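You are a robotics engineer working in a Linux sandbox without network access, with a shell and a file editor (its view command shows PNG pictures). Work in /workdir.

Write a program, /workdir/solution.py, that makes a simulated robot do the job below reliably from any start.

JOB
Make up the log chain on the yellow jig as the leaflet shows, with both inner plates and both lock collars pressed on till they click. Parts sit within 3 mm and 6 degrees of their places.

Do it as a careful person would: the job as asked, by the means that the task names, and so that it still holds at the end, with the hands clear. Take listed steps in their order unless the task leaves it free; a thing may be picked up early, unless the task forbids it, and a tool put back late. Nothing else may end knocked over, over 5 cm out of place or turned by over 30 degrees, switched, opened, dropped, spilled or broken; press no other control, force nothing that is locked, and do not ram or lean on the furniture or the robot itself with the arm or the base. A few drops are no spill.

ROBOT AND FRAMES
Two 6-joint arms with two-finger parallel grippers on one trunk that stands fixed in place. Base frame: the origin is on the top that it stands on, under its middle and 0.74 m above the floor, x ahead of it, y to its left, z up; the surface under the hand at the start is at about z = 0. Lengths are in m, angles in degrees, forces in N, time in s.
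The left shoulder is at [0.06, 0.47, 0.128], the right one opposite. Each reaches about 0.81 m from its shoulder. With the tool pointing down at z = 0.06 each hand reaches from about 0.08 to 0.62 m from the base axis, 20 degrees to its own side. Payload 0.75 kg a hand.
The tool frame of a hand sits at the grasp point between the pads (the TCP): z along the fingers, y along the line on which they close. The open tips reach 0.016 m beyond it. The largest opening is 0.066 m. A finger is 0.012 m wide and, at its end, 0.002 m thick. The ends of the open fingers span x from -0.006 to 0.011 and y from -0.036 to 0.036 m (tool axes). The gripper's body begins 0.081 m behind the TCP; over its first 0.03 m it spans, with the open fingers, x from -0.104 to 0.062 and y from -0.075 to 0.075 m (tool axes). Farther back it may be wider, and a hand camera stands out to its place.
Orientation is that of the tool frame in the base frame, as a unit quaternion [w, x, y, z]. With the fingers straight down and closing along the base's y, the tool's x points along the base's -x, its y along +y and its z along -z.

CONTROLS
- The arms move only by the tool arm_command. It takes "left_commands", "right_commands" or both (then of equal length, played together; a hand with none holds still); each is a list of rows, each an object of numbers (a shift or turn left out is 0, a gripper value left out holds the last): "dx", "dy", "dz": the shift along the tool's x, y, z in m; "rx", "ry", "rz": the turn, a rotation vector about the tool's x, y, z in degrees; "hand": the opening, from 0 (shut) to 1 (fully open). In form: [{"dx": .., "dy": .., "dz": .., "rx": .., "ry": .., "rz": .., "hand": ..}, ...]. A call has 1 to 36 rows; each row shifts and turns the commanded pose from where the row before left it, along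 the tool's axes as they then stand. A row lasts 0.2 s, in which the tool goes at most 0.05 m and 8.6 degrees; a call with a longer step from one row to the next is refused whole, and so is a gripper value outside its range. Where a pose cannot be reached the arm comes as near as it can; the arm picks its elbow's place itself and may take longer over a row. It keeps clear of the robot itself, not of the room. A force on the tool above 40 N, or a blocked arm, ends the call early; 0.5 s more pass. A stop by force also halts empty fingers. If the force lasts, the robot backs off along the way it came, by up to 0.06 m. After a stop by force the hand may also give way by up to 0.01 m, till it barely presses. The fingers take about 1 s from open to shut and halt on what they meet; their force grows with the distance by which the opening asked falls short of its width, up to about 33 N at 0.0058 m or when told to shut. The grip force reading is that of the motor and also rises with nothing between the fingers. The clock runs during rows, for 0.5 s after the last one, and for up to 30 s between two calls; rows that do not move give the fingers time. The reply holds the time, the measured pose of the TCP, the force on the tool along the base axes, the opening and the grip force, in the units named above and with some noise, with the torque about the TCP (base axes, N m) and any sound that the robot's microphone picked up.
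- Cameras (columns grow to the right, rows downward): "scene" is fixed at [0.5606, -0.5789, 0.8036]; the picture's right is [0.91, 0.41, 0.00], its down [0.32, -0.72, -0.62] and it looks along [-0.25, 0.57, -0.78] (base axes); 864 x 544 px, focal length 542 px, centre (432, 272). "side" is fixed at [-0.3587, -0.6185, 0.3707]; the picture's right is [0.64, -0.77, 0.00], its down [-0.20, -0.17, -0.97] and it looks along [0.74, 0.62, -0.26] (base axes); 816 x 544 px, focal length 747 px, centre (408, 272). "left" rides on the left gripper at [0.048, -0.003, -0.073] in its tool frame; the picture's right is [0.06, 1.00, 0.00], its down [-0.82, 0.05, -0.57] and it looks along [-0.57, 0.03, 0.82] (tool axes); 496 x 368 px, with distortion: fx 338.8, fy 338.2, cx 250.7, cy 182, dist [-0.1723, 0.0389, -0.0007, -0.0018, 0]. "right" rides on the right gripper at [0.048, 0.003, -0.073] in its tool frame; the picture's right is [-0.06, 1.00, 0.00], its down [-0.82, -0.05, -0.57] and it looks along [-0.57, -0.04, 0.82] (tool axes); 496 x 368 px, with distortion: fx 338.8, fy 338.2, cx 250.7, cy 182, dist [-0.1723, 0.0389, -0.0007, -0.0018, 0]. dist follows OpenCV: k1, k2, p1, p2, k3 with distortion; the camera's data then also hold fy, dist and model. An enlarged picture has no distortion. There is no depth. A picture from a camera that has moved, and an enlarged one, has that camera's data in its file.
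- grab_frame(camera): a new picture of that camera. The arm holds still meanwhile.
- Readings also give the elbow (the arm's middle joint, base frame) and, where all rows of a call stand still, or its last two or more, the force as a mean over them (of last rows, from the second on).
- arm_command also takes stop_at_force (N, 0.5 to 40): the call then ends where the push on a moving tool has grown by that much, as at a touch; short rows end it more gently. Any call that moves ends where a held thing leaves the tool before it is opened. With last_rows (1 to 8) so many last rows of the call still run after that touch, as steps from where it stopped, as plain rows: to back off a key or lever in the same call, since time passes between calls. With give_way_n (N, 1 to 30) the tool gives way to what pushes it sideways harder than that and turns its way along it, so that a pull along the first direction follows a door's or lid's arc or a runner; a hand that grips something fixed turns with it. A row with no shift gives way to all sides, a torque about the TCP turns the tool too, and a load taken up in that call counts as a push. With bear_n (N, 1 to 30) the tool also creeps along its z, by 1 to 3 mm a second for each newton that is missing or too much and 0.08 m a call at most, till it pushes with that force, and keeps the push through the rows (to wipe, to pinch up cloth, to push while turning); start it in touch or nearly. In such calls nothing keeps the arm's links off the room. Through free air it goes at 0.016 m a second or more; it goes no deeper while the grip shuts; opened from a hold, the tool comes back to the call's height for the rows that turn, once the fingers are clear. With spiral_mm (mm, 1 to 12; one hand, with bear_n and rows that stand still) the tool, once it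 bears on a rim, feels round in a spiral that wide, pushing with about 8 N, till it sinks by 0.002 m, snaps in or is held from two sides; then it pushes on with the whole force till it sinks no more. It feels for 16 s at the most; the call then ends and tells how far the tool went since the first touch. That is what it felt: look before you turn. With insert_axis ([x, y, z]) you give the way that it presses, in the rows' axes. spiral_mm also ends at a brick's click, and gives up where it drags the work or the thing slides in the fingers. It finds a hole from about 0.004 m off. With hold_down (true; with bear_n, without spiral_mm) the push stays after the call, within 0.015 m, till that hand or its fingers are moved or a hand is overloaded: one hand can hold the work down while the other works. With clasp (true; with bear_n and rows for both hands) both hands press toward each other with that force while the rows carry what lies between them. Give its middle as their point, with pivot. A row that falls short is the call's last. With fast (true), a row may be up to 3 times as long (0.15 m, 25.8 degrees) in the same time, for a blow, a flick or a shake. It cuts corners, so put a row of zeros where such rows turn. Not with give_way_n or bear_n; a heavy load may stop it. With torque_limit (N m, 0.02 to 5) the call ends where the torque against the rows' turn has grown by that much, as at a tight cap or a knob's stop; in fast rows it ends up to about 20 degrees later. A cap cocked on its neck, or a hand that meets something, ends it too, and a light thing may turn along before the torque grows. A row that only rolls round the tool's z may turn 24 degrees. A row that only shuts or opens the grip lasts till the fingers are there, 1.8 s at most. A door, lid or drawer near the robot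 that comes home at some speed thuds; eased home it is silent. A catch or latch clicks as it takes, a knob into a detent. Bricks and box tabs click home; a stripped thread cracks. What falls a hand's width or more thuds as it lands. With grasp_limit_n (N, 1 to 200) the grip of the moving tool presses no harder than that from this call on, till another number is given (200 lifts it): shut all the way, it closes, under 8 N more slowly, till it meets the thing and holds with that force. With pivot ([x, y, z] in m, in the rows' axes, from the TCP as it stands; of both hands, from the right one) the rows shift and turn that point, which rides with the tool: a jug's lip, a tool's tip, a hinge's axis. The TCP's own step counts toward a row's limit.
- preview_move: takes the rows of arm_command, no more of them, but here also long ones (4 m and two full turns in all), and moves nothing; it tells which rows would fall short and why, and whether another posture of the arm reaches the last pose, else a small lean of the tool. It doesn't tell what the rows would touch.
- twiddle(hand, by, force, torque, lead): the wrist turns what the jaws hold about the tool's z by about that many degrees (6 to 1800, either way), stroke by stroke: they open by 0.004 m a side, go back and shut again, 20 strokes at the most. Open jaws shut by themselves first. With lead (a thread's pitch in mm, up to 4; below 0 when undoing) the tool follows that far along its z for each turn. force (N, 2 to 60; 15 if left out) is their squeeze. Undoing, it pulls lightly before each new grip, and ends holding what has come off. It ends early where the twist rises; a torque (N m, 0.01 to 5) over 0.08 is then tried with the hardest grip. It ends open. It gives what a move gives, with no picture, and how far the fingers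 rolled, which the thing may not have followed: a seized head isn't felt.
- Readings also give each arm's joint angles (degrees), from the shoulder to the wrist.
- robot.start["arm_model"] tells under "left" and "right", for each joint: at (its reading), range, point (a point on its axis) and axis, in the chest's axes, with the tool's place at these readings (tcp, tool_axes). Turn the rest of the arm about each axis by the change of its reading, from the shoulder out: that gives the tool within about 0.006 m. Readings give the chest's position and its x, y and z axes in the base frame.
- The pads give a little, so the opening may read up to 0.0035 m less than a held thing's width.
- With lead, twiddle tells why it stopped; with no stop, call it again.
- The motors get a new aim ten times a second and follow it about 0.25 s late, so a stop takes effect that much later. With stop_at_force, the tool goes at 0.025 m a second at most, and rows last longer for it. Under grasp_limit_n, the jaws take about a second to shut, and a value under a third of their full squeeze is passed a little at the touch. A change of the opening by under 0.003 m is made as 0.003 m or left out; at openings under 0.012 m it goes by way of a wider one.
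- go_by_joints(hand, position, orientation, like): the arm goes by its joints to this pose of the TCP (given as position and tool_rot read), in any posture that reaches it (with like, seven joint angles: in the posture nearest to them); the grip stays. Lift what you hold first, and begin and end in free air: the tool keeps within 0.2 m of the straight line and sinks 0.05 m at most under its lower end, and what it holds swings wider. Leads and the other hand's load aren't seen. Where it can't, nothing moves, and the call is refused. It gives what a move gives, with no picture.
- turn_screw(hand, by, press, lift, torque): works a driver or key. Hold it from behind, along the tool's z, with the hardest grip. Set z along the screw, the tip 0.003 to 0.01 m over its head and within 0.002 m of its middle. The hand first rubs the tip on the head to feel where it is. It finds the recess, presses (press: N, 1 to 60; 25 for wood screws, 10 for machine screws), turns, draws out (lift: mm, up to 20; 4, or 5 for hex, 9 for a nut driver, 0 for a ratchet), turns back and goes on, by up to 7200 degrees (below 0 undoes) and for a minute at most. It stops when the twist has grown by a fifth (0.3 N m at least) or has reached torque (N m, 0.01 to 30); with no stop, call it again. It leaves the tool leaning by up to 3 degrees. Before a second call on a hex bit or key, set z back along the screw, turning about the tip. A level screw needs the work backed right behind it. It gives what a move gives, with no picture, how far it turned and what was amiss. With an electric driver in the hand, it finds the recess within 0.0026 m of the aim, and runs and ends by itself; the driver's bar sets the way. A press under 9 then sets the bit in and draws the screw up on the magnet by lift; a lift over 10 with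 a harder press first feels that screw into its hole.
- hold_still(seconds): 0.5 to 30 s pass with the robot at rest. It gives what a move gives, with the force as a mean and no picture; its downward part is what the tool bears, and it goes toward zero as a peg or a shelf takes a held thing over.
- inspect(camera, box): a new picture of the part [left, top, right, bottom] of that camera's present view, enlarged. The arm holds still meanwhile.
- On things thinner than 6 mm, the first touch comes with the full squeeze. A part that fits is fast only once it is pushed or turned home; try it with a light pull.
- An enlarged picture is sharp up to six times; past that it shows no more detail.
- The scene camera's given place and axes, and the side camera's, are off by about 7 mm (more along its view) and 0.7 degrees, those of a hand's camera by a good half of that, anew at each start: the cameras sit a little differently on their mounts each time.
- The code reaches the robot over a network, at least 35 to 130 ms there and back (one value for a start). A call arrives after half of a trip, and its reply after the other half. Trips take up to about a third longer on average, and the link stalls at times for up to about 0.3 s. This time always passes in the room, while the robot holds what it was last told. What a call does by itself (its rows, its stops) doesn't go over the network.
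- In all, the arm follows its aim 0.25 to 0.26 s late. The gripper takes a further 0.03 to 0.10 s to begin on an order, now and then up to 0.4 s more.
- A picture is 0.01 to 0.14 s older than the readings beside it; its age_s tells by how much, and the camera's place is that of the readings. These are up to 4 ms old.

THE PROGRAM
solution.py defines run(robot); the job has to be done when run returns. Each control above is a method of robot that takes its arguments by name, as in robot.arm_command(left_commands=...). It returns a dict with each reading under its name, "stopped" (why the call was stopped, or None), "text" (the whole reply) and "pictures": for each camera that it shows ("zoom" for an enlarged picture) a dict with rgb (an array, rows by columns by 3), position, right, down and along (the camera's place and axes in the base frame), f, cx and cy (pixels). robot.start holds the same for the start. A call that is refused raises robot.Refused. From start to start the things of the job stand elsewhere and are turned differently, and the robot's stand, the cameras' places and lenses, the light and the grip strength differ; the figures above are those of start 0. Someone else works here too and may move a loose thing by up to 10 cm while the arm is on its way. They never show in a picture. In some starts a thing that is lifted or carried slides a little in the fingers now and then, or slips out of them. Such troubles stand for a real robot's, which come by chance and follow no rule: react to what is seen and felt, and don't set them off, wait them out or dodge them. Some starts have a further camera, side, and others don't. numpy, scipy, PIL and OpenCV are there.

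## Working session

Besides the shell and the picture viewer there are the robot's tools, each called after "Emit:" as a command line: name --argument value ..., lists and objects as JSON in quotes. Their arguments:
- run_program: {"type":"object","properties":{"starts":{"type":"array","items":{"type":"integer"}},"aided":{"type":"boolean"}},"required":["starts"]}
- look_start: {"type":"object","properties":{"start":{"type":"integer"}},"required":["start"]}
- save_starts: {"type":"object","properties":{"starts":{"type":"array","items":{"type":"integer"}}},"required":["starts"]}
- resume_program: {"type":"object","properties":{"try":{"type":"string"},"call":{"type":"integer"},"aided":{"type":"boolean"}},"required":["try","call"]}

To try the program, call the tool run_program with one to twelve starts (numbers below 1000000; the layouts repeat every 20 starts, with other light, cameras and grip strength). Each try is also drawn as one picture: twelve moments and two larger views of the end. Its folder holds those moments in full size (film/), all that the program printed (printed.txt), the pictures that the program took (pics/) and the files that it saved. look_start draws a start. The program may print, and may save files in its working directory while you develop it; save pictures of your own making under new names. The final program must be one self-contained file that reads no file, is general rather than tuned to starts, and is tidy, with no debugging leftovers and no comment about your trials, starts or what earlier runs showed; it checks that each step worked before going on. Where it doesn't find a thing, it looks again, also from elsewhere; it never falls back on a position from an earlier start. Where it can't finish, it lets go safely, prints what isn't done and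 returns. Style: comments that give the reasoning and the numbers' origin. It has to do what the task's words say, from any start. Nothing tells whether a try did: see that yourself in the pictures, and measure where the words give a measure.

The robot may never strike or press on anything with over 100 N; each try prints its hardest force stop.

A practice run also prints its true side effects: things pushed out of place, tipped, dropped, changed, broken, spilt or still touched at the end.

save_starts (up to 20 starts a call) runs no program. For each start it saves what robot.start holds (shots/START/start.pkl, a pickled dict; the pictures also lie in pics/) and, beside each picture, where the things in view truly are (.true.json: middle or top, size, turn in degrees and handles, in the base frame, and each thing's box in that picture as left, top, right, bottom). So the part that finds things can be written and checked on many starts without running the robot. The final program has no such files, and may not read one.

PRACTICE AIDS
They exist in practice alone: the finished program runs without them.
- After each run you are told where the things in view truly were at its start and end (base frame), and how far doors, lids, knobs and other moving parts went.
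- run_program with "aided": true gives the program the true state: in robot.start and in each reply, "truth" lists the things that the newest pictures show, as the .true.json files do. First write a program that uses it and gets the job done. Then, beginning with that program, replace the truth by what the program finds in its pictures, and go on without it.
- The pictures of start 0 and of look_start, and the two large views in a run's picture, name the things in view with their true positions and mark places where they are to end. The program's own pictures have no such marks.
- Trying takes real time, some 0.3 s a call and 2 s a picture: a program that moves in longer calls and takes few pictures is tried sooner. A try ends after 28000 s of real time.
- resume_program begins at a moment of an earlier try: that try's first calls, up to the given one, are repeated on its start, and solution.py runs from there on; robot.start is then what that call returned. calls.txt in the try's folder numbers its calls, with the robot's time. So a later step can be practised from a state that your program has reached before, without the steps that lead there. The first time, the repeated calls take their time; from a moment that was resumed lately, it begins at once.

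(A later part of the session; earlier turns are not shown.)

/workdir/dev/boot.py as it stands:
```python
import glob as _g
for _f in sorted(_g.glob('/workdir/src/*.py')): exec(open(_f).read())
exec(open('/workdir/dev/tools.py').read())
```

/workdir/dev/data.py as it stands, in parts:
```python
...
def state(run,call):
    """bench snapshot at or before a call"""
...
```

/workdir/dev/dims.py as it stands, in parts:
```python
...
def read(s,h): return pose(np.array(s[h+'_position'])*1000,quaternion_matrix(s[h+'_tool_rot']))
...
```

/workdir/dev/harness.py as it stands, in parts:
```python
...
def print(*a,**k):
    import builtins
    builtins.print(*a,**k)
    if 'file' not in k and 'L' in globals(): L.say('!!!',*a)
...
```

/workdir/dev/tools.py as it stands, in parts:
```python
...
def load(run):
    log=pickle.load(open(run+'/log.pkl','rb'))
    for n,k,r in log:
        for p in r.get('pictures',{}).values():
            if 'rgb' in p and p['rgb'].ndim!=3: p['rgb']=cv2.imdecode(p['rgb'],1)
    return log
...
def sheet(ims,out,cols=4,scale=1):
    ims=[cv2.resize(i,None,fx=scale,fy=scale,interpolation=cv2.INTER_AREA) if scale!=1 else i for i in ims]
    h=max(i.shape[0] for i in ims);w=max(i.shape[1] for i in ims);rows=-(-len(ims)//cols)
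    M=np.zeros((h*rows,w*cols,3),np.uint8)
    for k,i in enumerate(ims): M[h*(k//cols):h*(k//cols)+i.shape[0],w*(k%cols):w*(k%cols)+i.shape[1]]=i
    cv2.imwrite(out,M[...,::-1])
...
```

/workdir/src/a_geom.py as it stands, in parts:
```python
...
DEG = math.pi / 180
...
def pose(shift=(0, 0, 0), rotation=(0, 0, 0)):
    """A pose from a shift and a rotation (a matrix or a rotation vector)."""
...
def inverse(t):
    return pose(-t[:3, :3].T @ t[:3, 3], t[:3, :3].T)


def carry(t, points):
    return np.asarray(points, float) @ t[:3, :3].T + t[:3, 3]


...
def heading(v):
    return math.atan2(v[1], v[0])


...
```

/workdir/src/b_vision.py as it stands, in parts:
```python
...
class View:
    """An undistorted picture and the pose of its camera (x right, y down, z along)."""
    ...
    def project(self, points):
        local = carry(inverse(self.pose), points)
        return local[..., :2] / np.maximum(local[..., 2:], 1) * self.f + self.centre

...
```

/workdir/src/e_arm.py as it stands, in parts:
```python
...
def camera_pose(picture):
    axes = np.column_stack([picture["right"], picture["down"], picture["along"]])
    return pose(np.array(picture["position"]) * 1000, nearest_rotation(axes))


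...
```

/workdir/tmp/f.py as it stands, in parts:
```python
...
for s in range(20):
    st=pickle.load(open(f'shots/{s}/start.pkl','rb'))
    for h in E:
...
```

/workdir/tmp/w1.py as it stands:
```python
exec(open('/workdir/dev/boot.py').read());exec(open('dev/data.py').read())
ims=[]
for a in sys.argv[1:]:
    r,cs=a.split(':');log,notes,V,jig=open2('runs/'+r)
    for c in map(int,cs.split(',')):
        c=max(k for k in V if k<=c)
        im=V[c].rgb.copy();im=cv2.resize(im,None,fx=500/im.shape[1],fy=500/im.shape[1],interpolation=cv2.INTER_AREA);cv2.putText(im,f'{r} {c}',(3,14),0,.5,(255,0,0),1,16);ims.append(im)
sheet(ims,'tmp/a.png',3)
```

View /workdir/runs/022_start49/film.png

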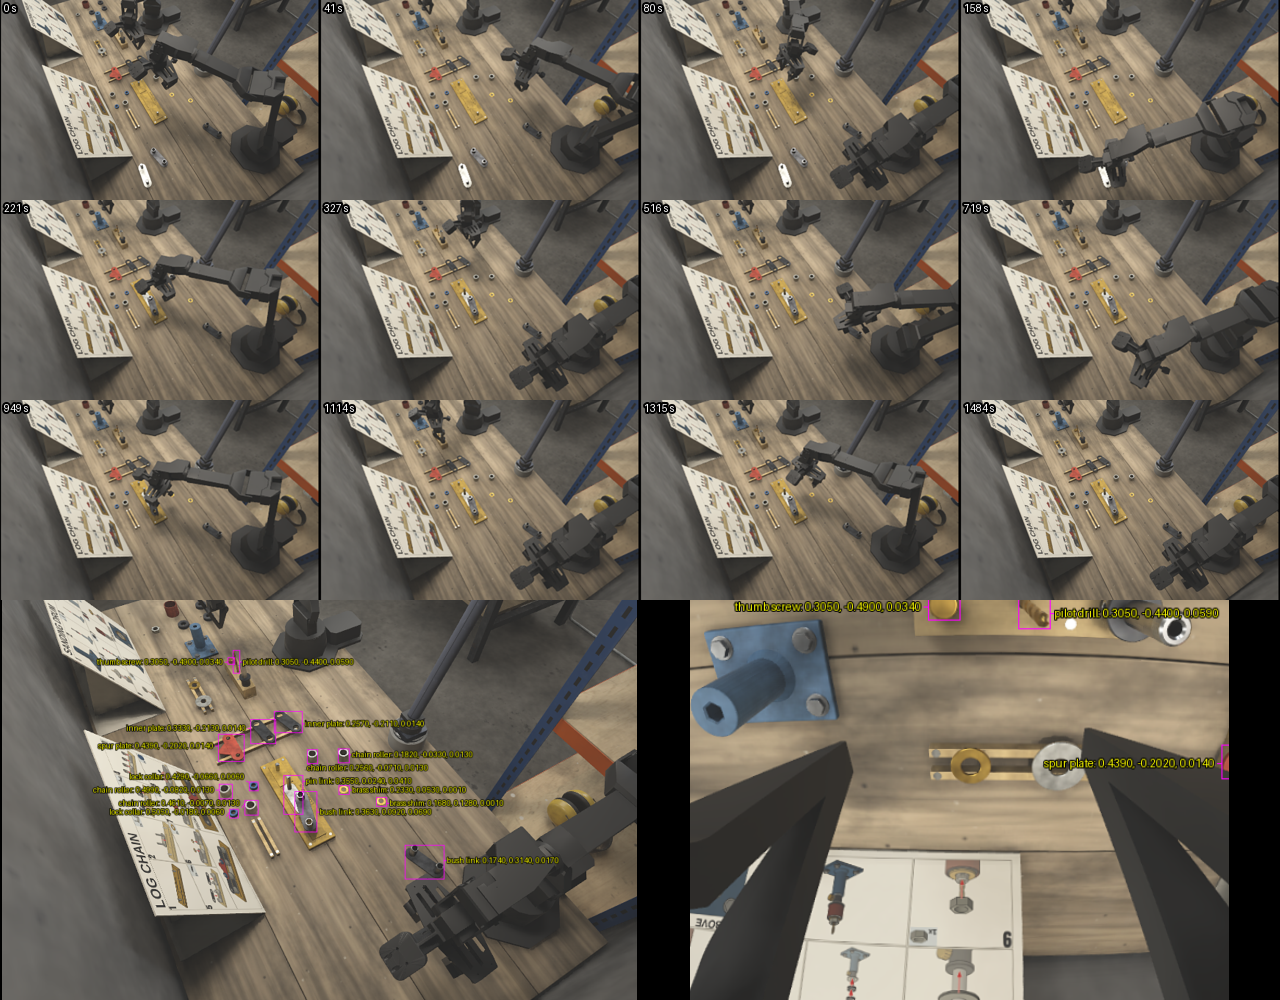

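```bash
cd /workdir; cat > tmp/t_stop.py <<'E'
exec(open('/workdir/dev/boot.py').read());exec(open('dev/data.py').read())
log=load('runs/022_start49')
for i,(n,k,r) in enumerate(log):
    if r.get('stopped') or (i+1<len(log) and log[i+1][2].get('stopped')) or i in (373,370,437):
        if 'left_position' in r: print(i,n,len(k.get('left_commands',[])),r['left_position'],r['left_joint angles'],r['left_elbow'],r['left_force'],r.get('stopped') and 'STOP')
print(log[375][2]['text'])
B=state('runs/022_start49',376)
for f in B.fixtures: print(f.kind.name,f.pose[:3,3],heading(f.pose[:3,0])/DEG)
E
OPENBLAS_NUM_THREADS=1 python3 tmp/t_stop.py; ls runs/022_start49/film
```

```text
370 arm_command 9 [0.4142, 0.4229, 0.207] [8.3, 0.7, 0.0, 93.3, -1.2, 87.5, -54.3] [0.122, 0.4611, 0.4271] [-5.2, 1.1, -2.2] None
373 arm_command 9 [0.2469, 0.5538, 0.2042] [-32.3, -20.8, 0.0, 117.1, 8.4, 96.8, -61.9] [0.0169, 0.443, 0.4302] [14.8, -21.6, 7.0] None
375 arm_command 8 [0.2869, 0.5604, 0.2095] [-27.1, -14.6, 0.0, 110.1, 6.5, 95.3, -60.4] [0.044, 0.4621, 0.433] [3.9, 0.8, 2.2] STOP
437 arm_command 9 [0.2475, 0.5541, 0.2044] [-32.2, -20.7, 0.0, 116.9, 8.3, 96.8, -61.6] [0.018, 0.4432, 0.4299] [13.8, -20.3, 7.4] None
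439 arm_command 8 [0.3011, 0.563, 0.2101] [-25.5, -12.7, 0.0, 108.0, 5.7, 94.2, -60.0] [0.053, 0.467, 0.4339] [4.9, 1.8, 1.6] STOP
505 arm_command 8 [0.2913, 0.5613, 0.2114] [-26.4, -14.0, 0.0, 109.1, 6.1, 95.4, -60.0] [0.0471, 0.463, 0.434] [4.6, 0.8, 1.1] STOP
571 arm_command 8 [0.3048, 0.5632, 0.2107] [-24.8, -12.1, 0.0, 107.2, 5.2, 94.4, -59.3] [0.056, 0.4678, 0.434] [4.1, 1.4, -0.3] STOP
637 arm_command 8 [0.306, 0.5632, 0.2119] [-25.1, -11.9, 0.0, 106.9, 5.6, 94.6, -59.7] [0.0569, 0.4679, 0.4339] [3.5, 1.2, 1.6] STOP
703 arm_command 8 [0.2905, 0.5616, 0.2115] [-26.5, -14.3, 0.0, 109.4, 6.0, 95.1, -60.0] [0.045, 0.463, 0.4329] [4.2, 2.1, 1.7] STOP
897 arm_command 8 [0.3106, 0.5641, 0.2115] [-24.5, -11.1, 0.0, 106.1, 5.3, 94.3, -59.9] [0.061, 0.4699, 0.434] [3.8, 0.7, 1.5] STOP
962 arm_command 8 [0.2922, 0.5618, 0.2108] [-26.4, -13.9, 0.0, 109.1, 6.1, 95.2, -60.3] [0.047, 0.4641, 0.434] [4.2, 1.4, 1.3] STOP
1028 arm_command 8 [0.3103, 0.5643, 0.212] [-24.5, -11.3, 0.0, 106.1, 5.1, 94.4, -59.2] [0.0599, 0.4701, 0.4338] [3.6, 1.0, 1.0] STOP
clock: 534.3
left_position: [0.2869, 0.5604, 0.2095]
left_tool_rot: [-0.029, 0.284, 0.952, -0.106]
left_force: [3.9, 0.8, 2.2]
left_wrist_torque: [0.1, 0.01, -0.04]
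left_gripper_width: 0.0657
left_grasp_force: 0.0
left_joint angles: [-27.1, -14.6, 0.0, 110.1, 6.5, 95.3, -60.4]
left_elbow: [0.044, 0.4621, 0.433]
right_position: [0.3324, -0.4695, 0.208]
right_tool_rot: [0.005, -0.002, 1.0, 0.0]
right_force: [0.0, -1.2, 0.1]
right_wrist_torque: [-0.01, 0.01, -0.02]
right_gripper_width: 0.066
right_grasp_force: 0.1
right_joint angles: [0.1, -16.6, 0.0, 111.3, 0.0, 84.7, -0.2]
right_elbow: [0.031, -0.4701, 0.4332]
left joints allow a turn about the tool's z of: [110.0, -230.0]
chest position: [0.0, -0.0, 0.1279]
chest axes: [[1.0, 0.0, 0.0], [0.0, 1.0, 0.0], [0.0, 0.0, 1.0]]
stops so far: 1, the hardest at 40 N
stopped in row 5 (left hand): the force on the tool passed its limit at 40 N (the readings are from after the stop); the commanded pose is now the measured one
leaflet [556.8   29.71   0.  ] 3.1917047358345334
shim rails [470.07  75.11   0.  ] -88.80803750762982
plate rails [ 374.01 -216.06    0.  ] 0.8802584643923783
tool stand [ 316.89 -387.62    0.  ] -89.29798109183889
00_0s.png
01_41s.png
02_80s.png
03_158s.png
04_221s.png
05_327s.png
06_516s.png
07_719s.png
08_949s.png
09_1114s.png
10_1315s.png
11_1484s.png
```

```bash
cd /workdir; for r in runs/01[89]_* runs/020_*; do echo "$r: $(grep -v '^real' $r/printed.txt | cut -c1-60 | tr '\n' '|' | cut -c1-330)"; done; cat tmp/t_drops.py
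```

```text
runs/018_start10: bush link: it stops 15 mm short|bush link: it stops 7 mm short|shim: it isn't between the fingers|The chain is made up; both inner plates and both collars hav|
runs/018_start11: roller: it isn't between the fingers|shim: it isn't where it was|shim: it isn't between the fingers|shim: it isn't where it was|shim: it isn't where it was|shim: it isn't where it was|shim: it isn't where it was|shim: it isn't where it was|shim: it isn't where it was|shim: it isn't where it was|shim: it isn't where it was|shim: 
runs/018_start14: inner plate: stopped in row 8 (right hand): the held thing l|inner plate: it isn't where it was|inner plate: stopped in row 6 (left hand): the held thing le|inner plate: stopped in row 7 (left hand): the held thing le|The chain is made up; both inner plates and both collars hav|
runs/018_start15: bush link: it stops 8 mm short|roller: stopped in row 6 (left hand): the held thing left th|spur plate: it hasn't gone home|lock collar: it stops 3 mm short|The chain is made up; both inner plates and both collars hav|
runs/018_start17: bush link: stopped in row 7 (left hand): the held thing left|bush link: it stops 14 mm short|bush link: it stops 17 mm short|roller: it isn't between the fingers|shim: it isn't in its place|shim: no grip is free|spur plate: it isn't in its place|spur plate: the fingers landed on something, 3 mm too high|spur plate: the fingers l
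runs/018_start18: shim: stopped in row 5 (right hand): the held thing left the|The chain is made up; both inner plates and both collars hav|
runs/018_start19: bush link: it stops 16 mm short|bush link: it stops 19 mm short|bush link: a pose was out of reach|bush link: it stops 17 mm short|bush link: it stops 19 mm short|inner plate: the fingers closed to 3 mm|inner plate: it isn't where it was|inner plate: it isn't where it was|inner plate: it isn't where it was|inner plate: it isn't 
runs/018_start3: pin link: it hasn't gone home|inner plate: stopped in row 6 (right hand): the held thing l|inner plate: stopped in row 6 (left hand): the held thing le|inner plate: it doesn't click|inner plate: it doesn't click|inner plate: it doesn't click|inner plate: it has to be put on anew|inner plate: it isn't where it was|inner plate: it
runs/018_start4: pin link: it isn't between the fingers|bush link: it stops 12 mm short|bush link: it stops 11 mm short|The chain is made up; both inner plates and both collars hav|
runs/018_start5: inner plate: stopped in row 1 (left hand): the force on the |inner plate: it doesn't click|inner plate: it doesn't click|inner plate: it has to be put on anew|inner plate: it isn't where it was|inner plate: it isn't where it was|inner plate: it isn't where it was|inner plate: it isn't where it was|inner plate: it isn't where it 
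runs/018_start7: bush link: it isn't where it was|roller: it isn't where it was|inner plate: it isn't where it was|shim: stopped in row 4 (left hand): the held thing left the |The chain is made up; both inner plates and both collars hav|
runs/018_start8: pin link: it hasn't gone home|roller: it isn't between the fingers|spur plate: stopped in row 6 (right hand): the held thing le|spur plate: no spur plate is to be seen|spur plate: no spur plate is to be seen|spur plate: no spur plate is to be seen|Giving up: no spur plate is to be seen. Not done: spur plate|
runs/019_start20: bush link: stopped in row 6 (left hand): the held thing left|roller: it isn't between the fingers|The chain is made up; both inner plates and both collars hav|
runs/019_start21: bush link: it isn't between the fingers|lock collar: it stops 3 mm short|lock collar: it stops 4 mm short|lock collar: it stops 3 mm short|The chain is made up; both inner plates and both collars hav|
runs/019_start22: bush link: stopped in row 24 (left hand): the arm was blocke|bush link: it can't be held over its place|bush link: it can't be held over its place|bush link: it can't be held over its place|bush link: it can't be held over its place|bush link: it can't be held over its place|bush link: it can't be held over its place|bush link: 
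runs/019_start23: bush link: it stops 2 mm short|bush link: it stops 6 mm short|bush link: it stops 5 mm short|bush link: it stops 6 mm short|bush link: it stops 6 mm short|bush link: it stops 5 mm short|bush link: it stops 7 mm short|bush link: it stops 8 mm short|bush link: it stops 6 mm short|The chain is made up; both inner plates and both co
runs/019_start26: The chain is made up; both inner plates and both collars hav|
runs/019_start28: pin link: it isn't between the fingers|The chain is made up; both inner plates and both collars hav|
runs/019_start29: The chain is made up; both inner plates and both collars hav|
runs/019_start31: The chain is made up; both inner plates and both collars hav|
runs/019_start32: roller: it isn't between the fingers|The chain is made up; both inner plates and both collars hav|
runs/019_start33: inner plate: stopped in row 6 (left hand): the held thing le|The chain is made up; both inner plates and both collars hav|
runs/019_start36: bush link: it isn't between the fingers|The chain is made up; both inner plates and both collars hav|
runs/019_start39: inner plate: the fingers landed on something, 5 mm too high|inner plate: the fingers landed on something, 4 mm too high|inner plate: the fingers landed on something, 4 mm too high|inner plate: stopped in row 8 (right hand): the force on the|inner plate: the fingers landed on something, 5 mm too high|inner plate: the fingers land
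runs/020_start22: roller: stopped in row 1 (right hand): the held thing left t|roller: stopped in row 1 (right hand): the held thing left t|shim: the fingers closed to 6 mm|shim: the fingers closed to 0 mm|shim: the fingers closed to 0 mm|shim: the fingers closed to 0 mm|shim: the fingers closed to 0 mm|shim: stopped in row 2 (right hand): the he
runs/020_start23: The chain is made up; both inner plates and both collars hav|
runs/020_start24: inner plate: stopped in row 8 (right hand): the held thing l|The chain is made up; both inner plates and both collars hav|
runs/020_start25: The chain is made up; both inner plates and both collars hav|
runs/020_start27: pin link: it isn't between the fingers|bush link: it isn't in its place|inner plate: stopped in row 5 (right hand): the held thing l|inner plate: it isn't in its place|inner plate: no grip is free|inner plate: no grip is free|inner plate: no grip is free|inner plate: no grip is free|inner plate: no grip is free|inner plate: no g
runs/020_start30: roller: it isn't between the fingers|shim: it isn't between the fingers|shim: it isn't between the fingers|shim: it isn't between the fingers|shim: it isn't between the fingers|shim: it isn't between the fingers|The chain is made up; both inner plates and both collars hav|
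runs/020_start34: The chain is made up; both inner plates and both collars hav|
runs/020_start35: The chain is made up; both inner plates and both collars hav|
runs/020_start37: inner plate: it isn't where it was|inner plate: it isn't where it was|inner plate: it isn't where it was|shim: it isn't where it was|shim: stopped in row 4 (left hand): the held thing left the |The chain is made up; both inner plates and both collars hav|
runs/020_start38: pin link: it hasn't gone home|The chain is made up; both inner plates and both collars hav|
runs/020_start39: roller: it isn't between the fingers|The chain is made up; both inner plates and both collars hav|
runs/020_start41: pin link: it stops 4 mm short|pin link: it stops 4 mm short|pin link: it can't be held over its place|pin link: it can't be held over its place|pin link: it can't be held over its place|pin link: it isn't where it was|bush link: it isn't where it was|The chain is made up; both inner plates and both collars hav|
exec(open('/workdir/dev/boot.py').read());exec(open('dev/data.py').read())
import re
np.set_printoptions(precision=0,suppress=True,linewidth=220)
for run in sorted(sum((glob.glob(f'runs/{p}_start*') for p in sys.argv[1:]),[])):
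    lines=open(run+'/trace.txt').read().split('\n');kind='';hand=[];t0=0;log=None
    for j,l in enumerate(lines):
        m=re.search(r'advance (.*) \d',l)
        if m: kind=m.group(1)
        if re.search(r' gap 0 ->',l): t0=int(l.split()[1][:-1]);hand=[]
        m=re.search(r'in hand \S+ \[(.*?)\]',l)
        if m: hand.append(round(float(m.group(1).split()[2])))
        if '##' in l and 'left the tool' in l:
            log=log or load(run);i=int(l.split()[0]);side='left' if 'left hand' in l else 'right'
            nxt=next((x for x in lines[j:] if ' found ' in x or ' verify ' in x and float(x.split()[3])>0.5),'')
            print(run[5:],i,kind,'held',round(log[i][2]['clock']-t0),'s',hand,'at',np.array(log[i][2][side+'_position'])*1000,log[i][2].get('heard'),'|',re.sub(r'np.float64|array','',nxt)[:150])
```

```bash
cd /workdir; cat runs/022_start43/trace.txt | awk '$1>=150' | sed 's/np.float64//g;s/array//g' | cut -c1-150 | grep -v ' settle\| gap \|in hand\|sight off' | head -90
```

```text
150 168s  close [('pin li', 0.77, 44.1, 232.9, 28.5, 0), ('shim', 0.75, 64.5, 162.3, 1.3, 0)]
154 176s  last look [-0.28 -0.81  0.21]
155 178s  lower short 1.68 miss 0.49 F [ 3.1  0.5 11. ]
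158 181s placing ((1.7), ([303.,  72.,  12.]))
161 188s  chain 0.48 [] drift [0.8  0.07 0.31] [-0.07  0.07 -0.07]
164 195s  chain 0.53 [] drift [0.39 0.03 0.73] [-0.   -0.19  0.02]
168 199s  lower short 0.79 miss 0.46 F [-0.3  1.4  7.3]
175 204s  chain 0.74 [] drift [ 0.15  0.   -0.41] [0.02 0.03 0.01]
175 204s  verify 0.76 [0.93 0.57 0.  ] [ 0.   -0.   -0.39]
175 204s === advance bush link 2
177 207s  close [('roller', 0.75, 434.3, 308.3, 13.5, 0), ('bush l', 0.73, 350.9, 297.3, 17.5, 0)]
181 214s  last look [-0.23  0.24  0.52]
182 218s  lower short 0.04 miss 1.32 F [ 0.4 -0.7  1.9]
185 221s placing ((0.06), ([303., 137.,  16.]))
188 226s  chain 0.61 [0.77] drift [-0.66 -0.14  0.84] [-0.14  0.01 -0.01]
190 229s  chain 0.59 [0.75] drift [-0.73 -0.3   0.76] [-0.13  0.08 -0.02]
191 231s  lower short 0.21 miss 0.67 F [ 0.6 -1.1  1.6]
192 233s  lower short 0.37 miss 0.68 F [ 0.6 -1.8  1.1]
193 235s  lower short -0.26 miss 0.57 F [ 1.3 -0.4  2.2]
197 240s  chain 0.67 [0.82] drift [-0.63 -0.37  0.03] [-0.02 -0.05 -0.  ]
197 240s  verify 0.71 [-0.32 -0.47  0.  ] [ 0.   -0.   -0.49]
197 240s === advance bush link 1
201 247s  close [('inner ', (0.57), 196.9, -97.9, 9.9, 18), ('bush l', 0.56, 117.1, -35.6, 17.5, 0)]
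205 257s  last look [-0.55  0.48  0.19]
207 261s  lower short -0.81 miss 1.50 F [0.5 0.6 1.8]
210 264s placing ((2.39), ([303.,   5.,  16.]))
214 282s  chain 0.84 [0.82 0.66] drift [0.38 0.65 0.1 ] [-0.02 -0.03 -0.05]
217 287s CHAOS drop bush link [292.  39. 123.] 0.00
222 293s  chain 0.57 [0.26 0.52] drift [ 0.89 -0.16  0.26] [ 0.09  0.24 -0.04]
222 293s  verify 0.30 [0. 0. 0.] [0. 0. 0.]
222 293s !!! bush link: it isn't in its place
222 293s === advance bush link 1
238 324s  close [('roller', 0.58, 223.2, 28.9, 13.5, 0)]
256 354s  close [('roller', 0.63, 223.5, 28.3, 13.5, 0), ('bush l', 0.65, 301.4, 3.4, 69.5, 15)]
256 354s found [(([301.,   3.,  69.]), 15, 1.65)]
260 366s  close [('roller', 0.64, 223.9, 28.9, 13.5, 0), ('bush l', 0.69, 302.1, 3.9, 70.4, 16)]
264 375s  last look [ 0.35 -0.63  0.09]
267 380s  lower short -0.64 miss 1.20 F [ 0.7 -1.3  1.5]
270 383s placing ((0.82), ([303.,   5.,  16.]))
273 387s  chain 0.78 [0.6 0. ] drift [0.95 0.16 2.24] [0.26 0.23 0.06]
275 391s  chain 0.78 [0.63 0.  ] drift [ 0.82 -0.07  1.38] [0.18 0.14 0.09]
277 394s  lower short 4.31 miss 1.85 F [ 1.7 -0.7  8.2]
278 397s  wiggle 3 at [-0.41 -0.31 -5.05] F [-0.1  0.7 -1.7]
283 402s  lower short 3.34 miss 0.65 F [0.3 1.3 7. ]
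284 405s  wiggle 3 at [1.63 0.14 1.26] F [-0.4  1.8  3.8]
285 409s  wiggle 4.50 at [ 3.3  -0.03  0.96] F [ 0.2 -1.   3.4]
286 409s !!! bush link: one end has caught on a rim
287 411s === advance bush link 1
287 411s placing ((0.99), ([302.,   5.,  16.]))
290 415s  chain 0.78 [0.7  0.78] drift [0.67 0.09 0.2 ] [-0.11 -0.03  0.05]
295 428s CHAOS drop bush link [299.  37. 112.] 0.00
300 433s  chain 0.52 [0.26 0.63] drift [ 0.64 -0.35  0.69] [0.15 0.15 0.11]
300 433s  verify 0.30 [0. 0. 0.] [0. 0. 0.]
300 433s !!! bush link: it isn't in its place
300 433s === advance bush link 1
326 472s  close [('lock c', 0.75, 403.9, -11.9, 6.0, 0)]
389 561s  close []
432 648s  close [('roller', 0.61, 223.6, 28.3, 13.5, 0)]
453 686s !!! bush link: no bush link is to be seen
453 686s === advance bush link 1
480 730s  close [('lock c', 0.76, 403.5, -11.6, 6.0, 0)]
543 817s  close []
562 852s  close [('lock c', 0.74, 402.8, -11.0, 6.0, 0), ('lock c', 0.63, 343.0, -96.5, 6.0, 0)]
591 910s  close [('roller', (0.56), 223.4, 28.1, 13.5, 0)]
612 942s !!! bush link: no bush link is to be seen
612 942s === advance bush link 1
628 970s  close [('roller', 0.5, 223.9, 28.8, 13.5, 0), ('bush l', 0.71, 303.3, 2.7, 72.3, 11)]
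628 970s found [(([303.,   3.,  72.]), 11, 1.71)]
632 977s  close [('roller', 0.65, 223.9, 28.7, 13.5, 0), ('bush l', 0.68, 304.1, 3.2, 71.9, 11)]
636 986s  last look [ 0.93 -0.44  0.28]
638 989s  lower short -1.99 miss 2.50 F [-2.   5.3 -0.2]
641 992s placing ((0.18), ([302.,   6.,  16.]))
644 997s CHAOS drop bush link [301.  41. 126.] 0.00
650 1002s  chain 0.61 [0.2  0.32] drift [ 1.24 -0.13  0.58] [ 0.09  0.15 -0.06]
650 1002s  verify 0.67 [ 0.21 -6.93 25.59] [-2.3  -1.63 -3.24]
650 1002s !!! bush link: it hasn't gone home
650 1002s === advance bush link 1
653 1007s  close [('roller', (0.46), 223.5, 28.6, 13.5, 0), ('bush l', 0.65, 296.2, 6.0, 59.3, 3)]
658 1018s  last look [-0.61 -0.01  0.45]
660 1022s  lower short -1.38 miss 0.87 F [ 0.2 -1.1  1.8]
663 1025s placing ((0.05), ([303.,   6.,  16.]))
666 1029s  chain 0.60 [0.32 0.65] drift [-0.37 -0.    0.88] [ 0.15  0.11 -0.03]
669 1036s  chain 0.63 [0.23 0.54] drift [-0.48 -0.18  0.56] [ 0.2   0.08 -0.06]
670 1037s  lower short 7.07 miss 1.94 F [ 2.7  0.  10. ]
671 1041s  wiggle 3 at [ 4.25 -0.02  5.63] F [-1.   2.9  5.9]
672 1044s  wiggle 4.50 at [3.65 0.67 3.1 ] F [0.9 0.9 5.6]
672 1044s !!! bush link: it stops 3 mm short
673 1046s === advance bush link 1
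673 1046s placing ((0.06), ([303.,   6.,  16.]))
676 1049s  chain 0.58 [0.18 0.53] drift [-0.59 -0.2   0.29] [ 0.16 -0.09 -0.03]
```

```bash
cd /workdir; OPENBLAS_NUM_THREADS=1 python3 tmp/w1.py 022_start49:180,184 022_start43:222,300,650,669
```

```text
(no output)
```

View /workdir/tmp/a.png

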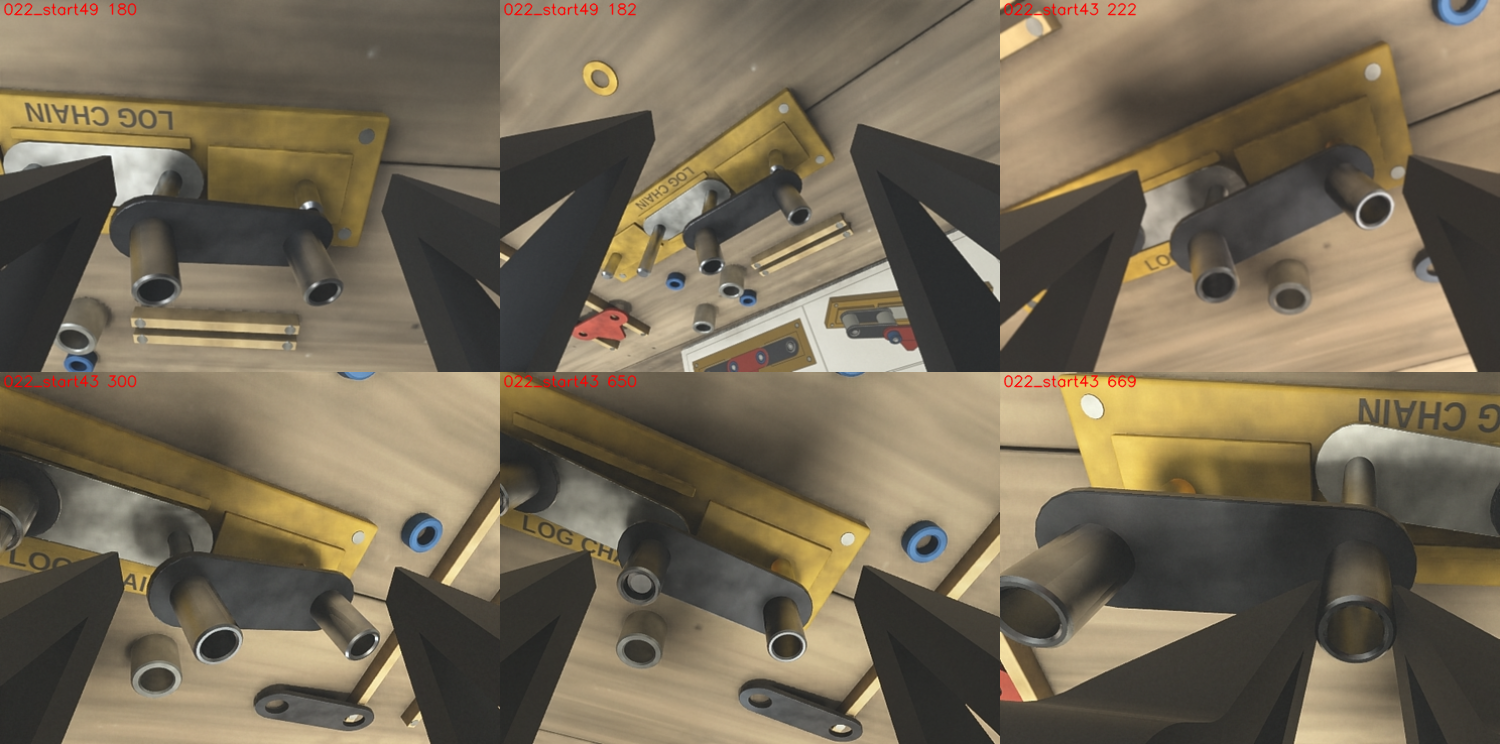

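```bash
cd /workdir; cat tmp/t_ver.py; cat dev/tools.py | head -60; ls shots | head -30; ls shots/0 shots/0/pics
```

```text
import sys
src=open('/workdir/tmp/t_close.py').read().split("def one")[0];exec(src)
def one(c):
    B,view=bench_of(c);kind=K[c['kind']];place=lifted(c['seat'],CATCH*c['pressed']);part=Thing(kind,place);sc=B.standing();res=[]
    for height in (0,4,9,18,26):
        part.pose=lifted(place,height);fit([view],sc,{part:sureness([1,1,2],[3,3,2])},[part],(12,6,4));res.append((part.rating(view,sc),part.pose))
    best,found=0.35,None
    for r,p in res:
        if r>best+0.05: best,found=r,p
    s=''
    if best<0.7:
        part.pose=found if found is not None else place;part.come_to_rest(view,sc);r=part.rating(view,sc)
        if r>best+0.1: best,found=r,part.pose;s='MULTI'
    if found is None: return c['kind'],None,f"{c['run']}:{c['call']} {c['kind']} none {c['truth']}"
    top=Z*kind.face[0,2]
    holes=np.array([(x,0,top[2]) for x in (ENDS if kind.period else (0,))]);P=carry(found,holes);Q=carry(place,holes)
    ray=view.eye-P;Pl=P+ray*((Q-P)[:,2:]/ray[:,2:]);lat=np.linalg.norm((Pl-Q)[:,:2],axis=1).max();dz=(P-Q)[:,2].max()
    tz=c['truth'][0][2]-middle(kind,c['seat'])[2] if c['truth'] else np.nan
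    return c['kind'],(best,lat,dz,lean_of(found)/DEG,tz),f"{c['run']}:{c['call']} {c['kind']} r{best:.2f} lat {lat:.1f} dz {dz:.1f} lean {lean_of(found)/DEG:.1f} true dz {tz:.0f} tilt {c['truth'] and c['truth'][1]} {s} slant {math.degrees(math.acos(unit(ray[0])[2])):.0f}"
C=pickle.load(open(sys.argv[1],'rb'))
import multiprocessing as mp
with mp.Pool(2) as P: R=P.map(one,C,4)
for k in PARTS:
    A=np.array([r[1] for r in R if r[0]==k.name and r[1]]);print(k.name,len(A),'pct 10/50/90 rating',np.percentile(A[:,0],(10,50,90)),'lat',np.percentile(A[:,1],(10,50,90)),'dz',np.percentile(A[:,2],(10,50,90)),'lean',np.percentile(A[:,3],(10,50,90)))
    for r in R:
        if r[0]==k.name and (not r[1] or r[1][0]<0.55 or r[1][1]>(1.4 if k is PIN_LINK else 1) or abs(r[1][2])>2 or r[1][3]>3 or abs(r[1][4])>1.6 or 'MULTI' in r[2]): print('    ',r[2])
import pickle,glob,os,sys
np.set_printoptions(precision=2,suppress=True,linewidth=200)
def load(run):
    log=pickle.load(open(run+'/log.pkl','rb'))
    for n,k,r in log:
        for p in r.get('pictures',{}).values():
            if 'rgb' in p and p['rgb'].ndim!=3: p['rgb']=cv2.imdecode(p['rgb'],1)
    return log
def given(p): return pose(np.array(p['position'])*1000,nearest_rotation(np.c_[p['right'],p['down'],p['along']]))
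def overlay(v,scene,s=1,spacing=4,text=''):
    im=cv2.resize(v.rgb,None,fx=s,fy=s,interpolation=cv2.INTER_CUBIC).copy()
    for b in list(scene):
        _,px,nn,_=v.visible_edges(b,scene,spacing)
        if not len(px): continue
        wh,w=v.edge_candidates(px,nn,3); g=np.max(w*np.exp(-.5*(wh/.9)**2),axis=1)
        for p,x in zip((px+.5)*s-.5,g): cv2.circle(im,(int(p[0]*16),int(p[1]*16)),int(10+3*s),(0,255,0) if x>.4 else (255,0,0),-1,16,4)
    cv2.putText(im,text,(3,14),0,.45,(255,255,0),1,16)
    return im
def sheet(ims,out,cols=4,scale=1):
    ims=[cv2.resize(i,None,fx=scale,fy=scale,interpolation=cv2.INTER_AREA) if scale!=1 else i for i in ims]
    h=max(i.shape[0] for i in ims);w=max(i.shape[1] for i in ims);rows=-(-len(ims)//cols)
    M=np.zeros((h*rows,w*cols,3),np.uint8)
    for k,i in enumerate(ims): M[h*(k//cols):h*(k//cols)+i.shape[0],w*(k%cols):w*(k%cols)+i.shape[1]]=i
    cv2.imwrite(out,M[...,::-1])
def rectify(v,z,x0,x1,y0,y1,res):
    xs=np.arange(x1,x0,-res);ys=np.arange(y1,y0,-res)
    P=np.stack(np.broadcast_arrays(xs[:,None],ys[None],z),-1)
    return cv2.remap(v.rgb,v.project(P).astype(np.float32),None,cv2.INTER_CUBIC)
0
1
10
11
12
13
14
15
16
17
18
19
2
3
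4
5
6
7
8
9
shots/0:
pics
start.pkl

shots/0/pics:
000_left.json
000_left.png
000_left.true.json
000_right.json
000_right.png
000_right.true.json
000_scene.json
000_scene.png
000_scene.true.json
000_side.json
000_side.png
000_side.true.json
```

```bash
cd /workdir; cat > tmp/t_walls.py <<'E'
exec(open('/workdir/dev/boot.py').read())
ims=[]
for s in range(20):
    st=pickle.load(open(f'shots/{s}/start.pkl','rb'));p=st['pictures']['scene'];v=View(p,camera_pose(p));im=p['rgb'].copy()
    for pts,c in (([(-50,575,0),(700,575,0)],(255,0,0)),([(-50,-575,0),(700,-575,0)],(255,0,0)),([(650,-600,0),(650,600,0)],(0,255,0)),([(750,-600,0),(750,600,0)],(0,255,255))):
        P=np.linspace(*np.array(pts,float),30);loc=carry(inverse(v.pose),P);px=v.project(P)[loc[:,2]>50]
        cv2.polylines(im,[px.astype(np.int32)],False,c,2)
    cv2.putText(im,str(s),(5,40),0,1.4,(255,255,0),3);ims.append(im)
sheet(ims,'tmp/a.png',5,0.42)
E
OPENBLAS_NUM_THREADS=1 python3 tmp/t_walls.py
```

```text
(no output)
```

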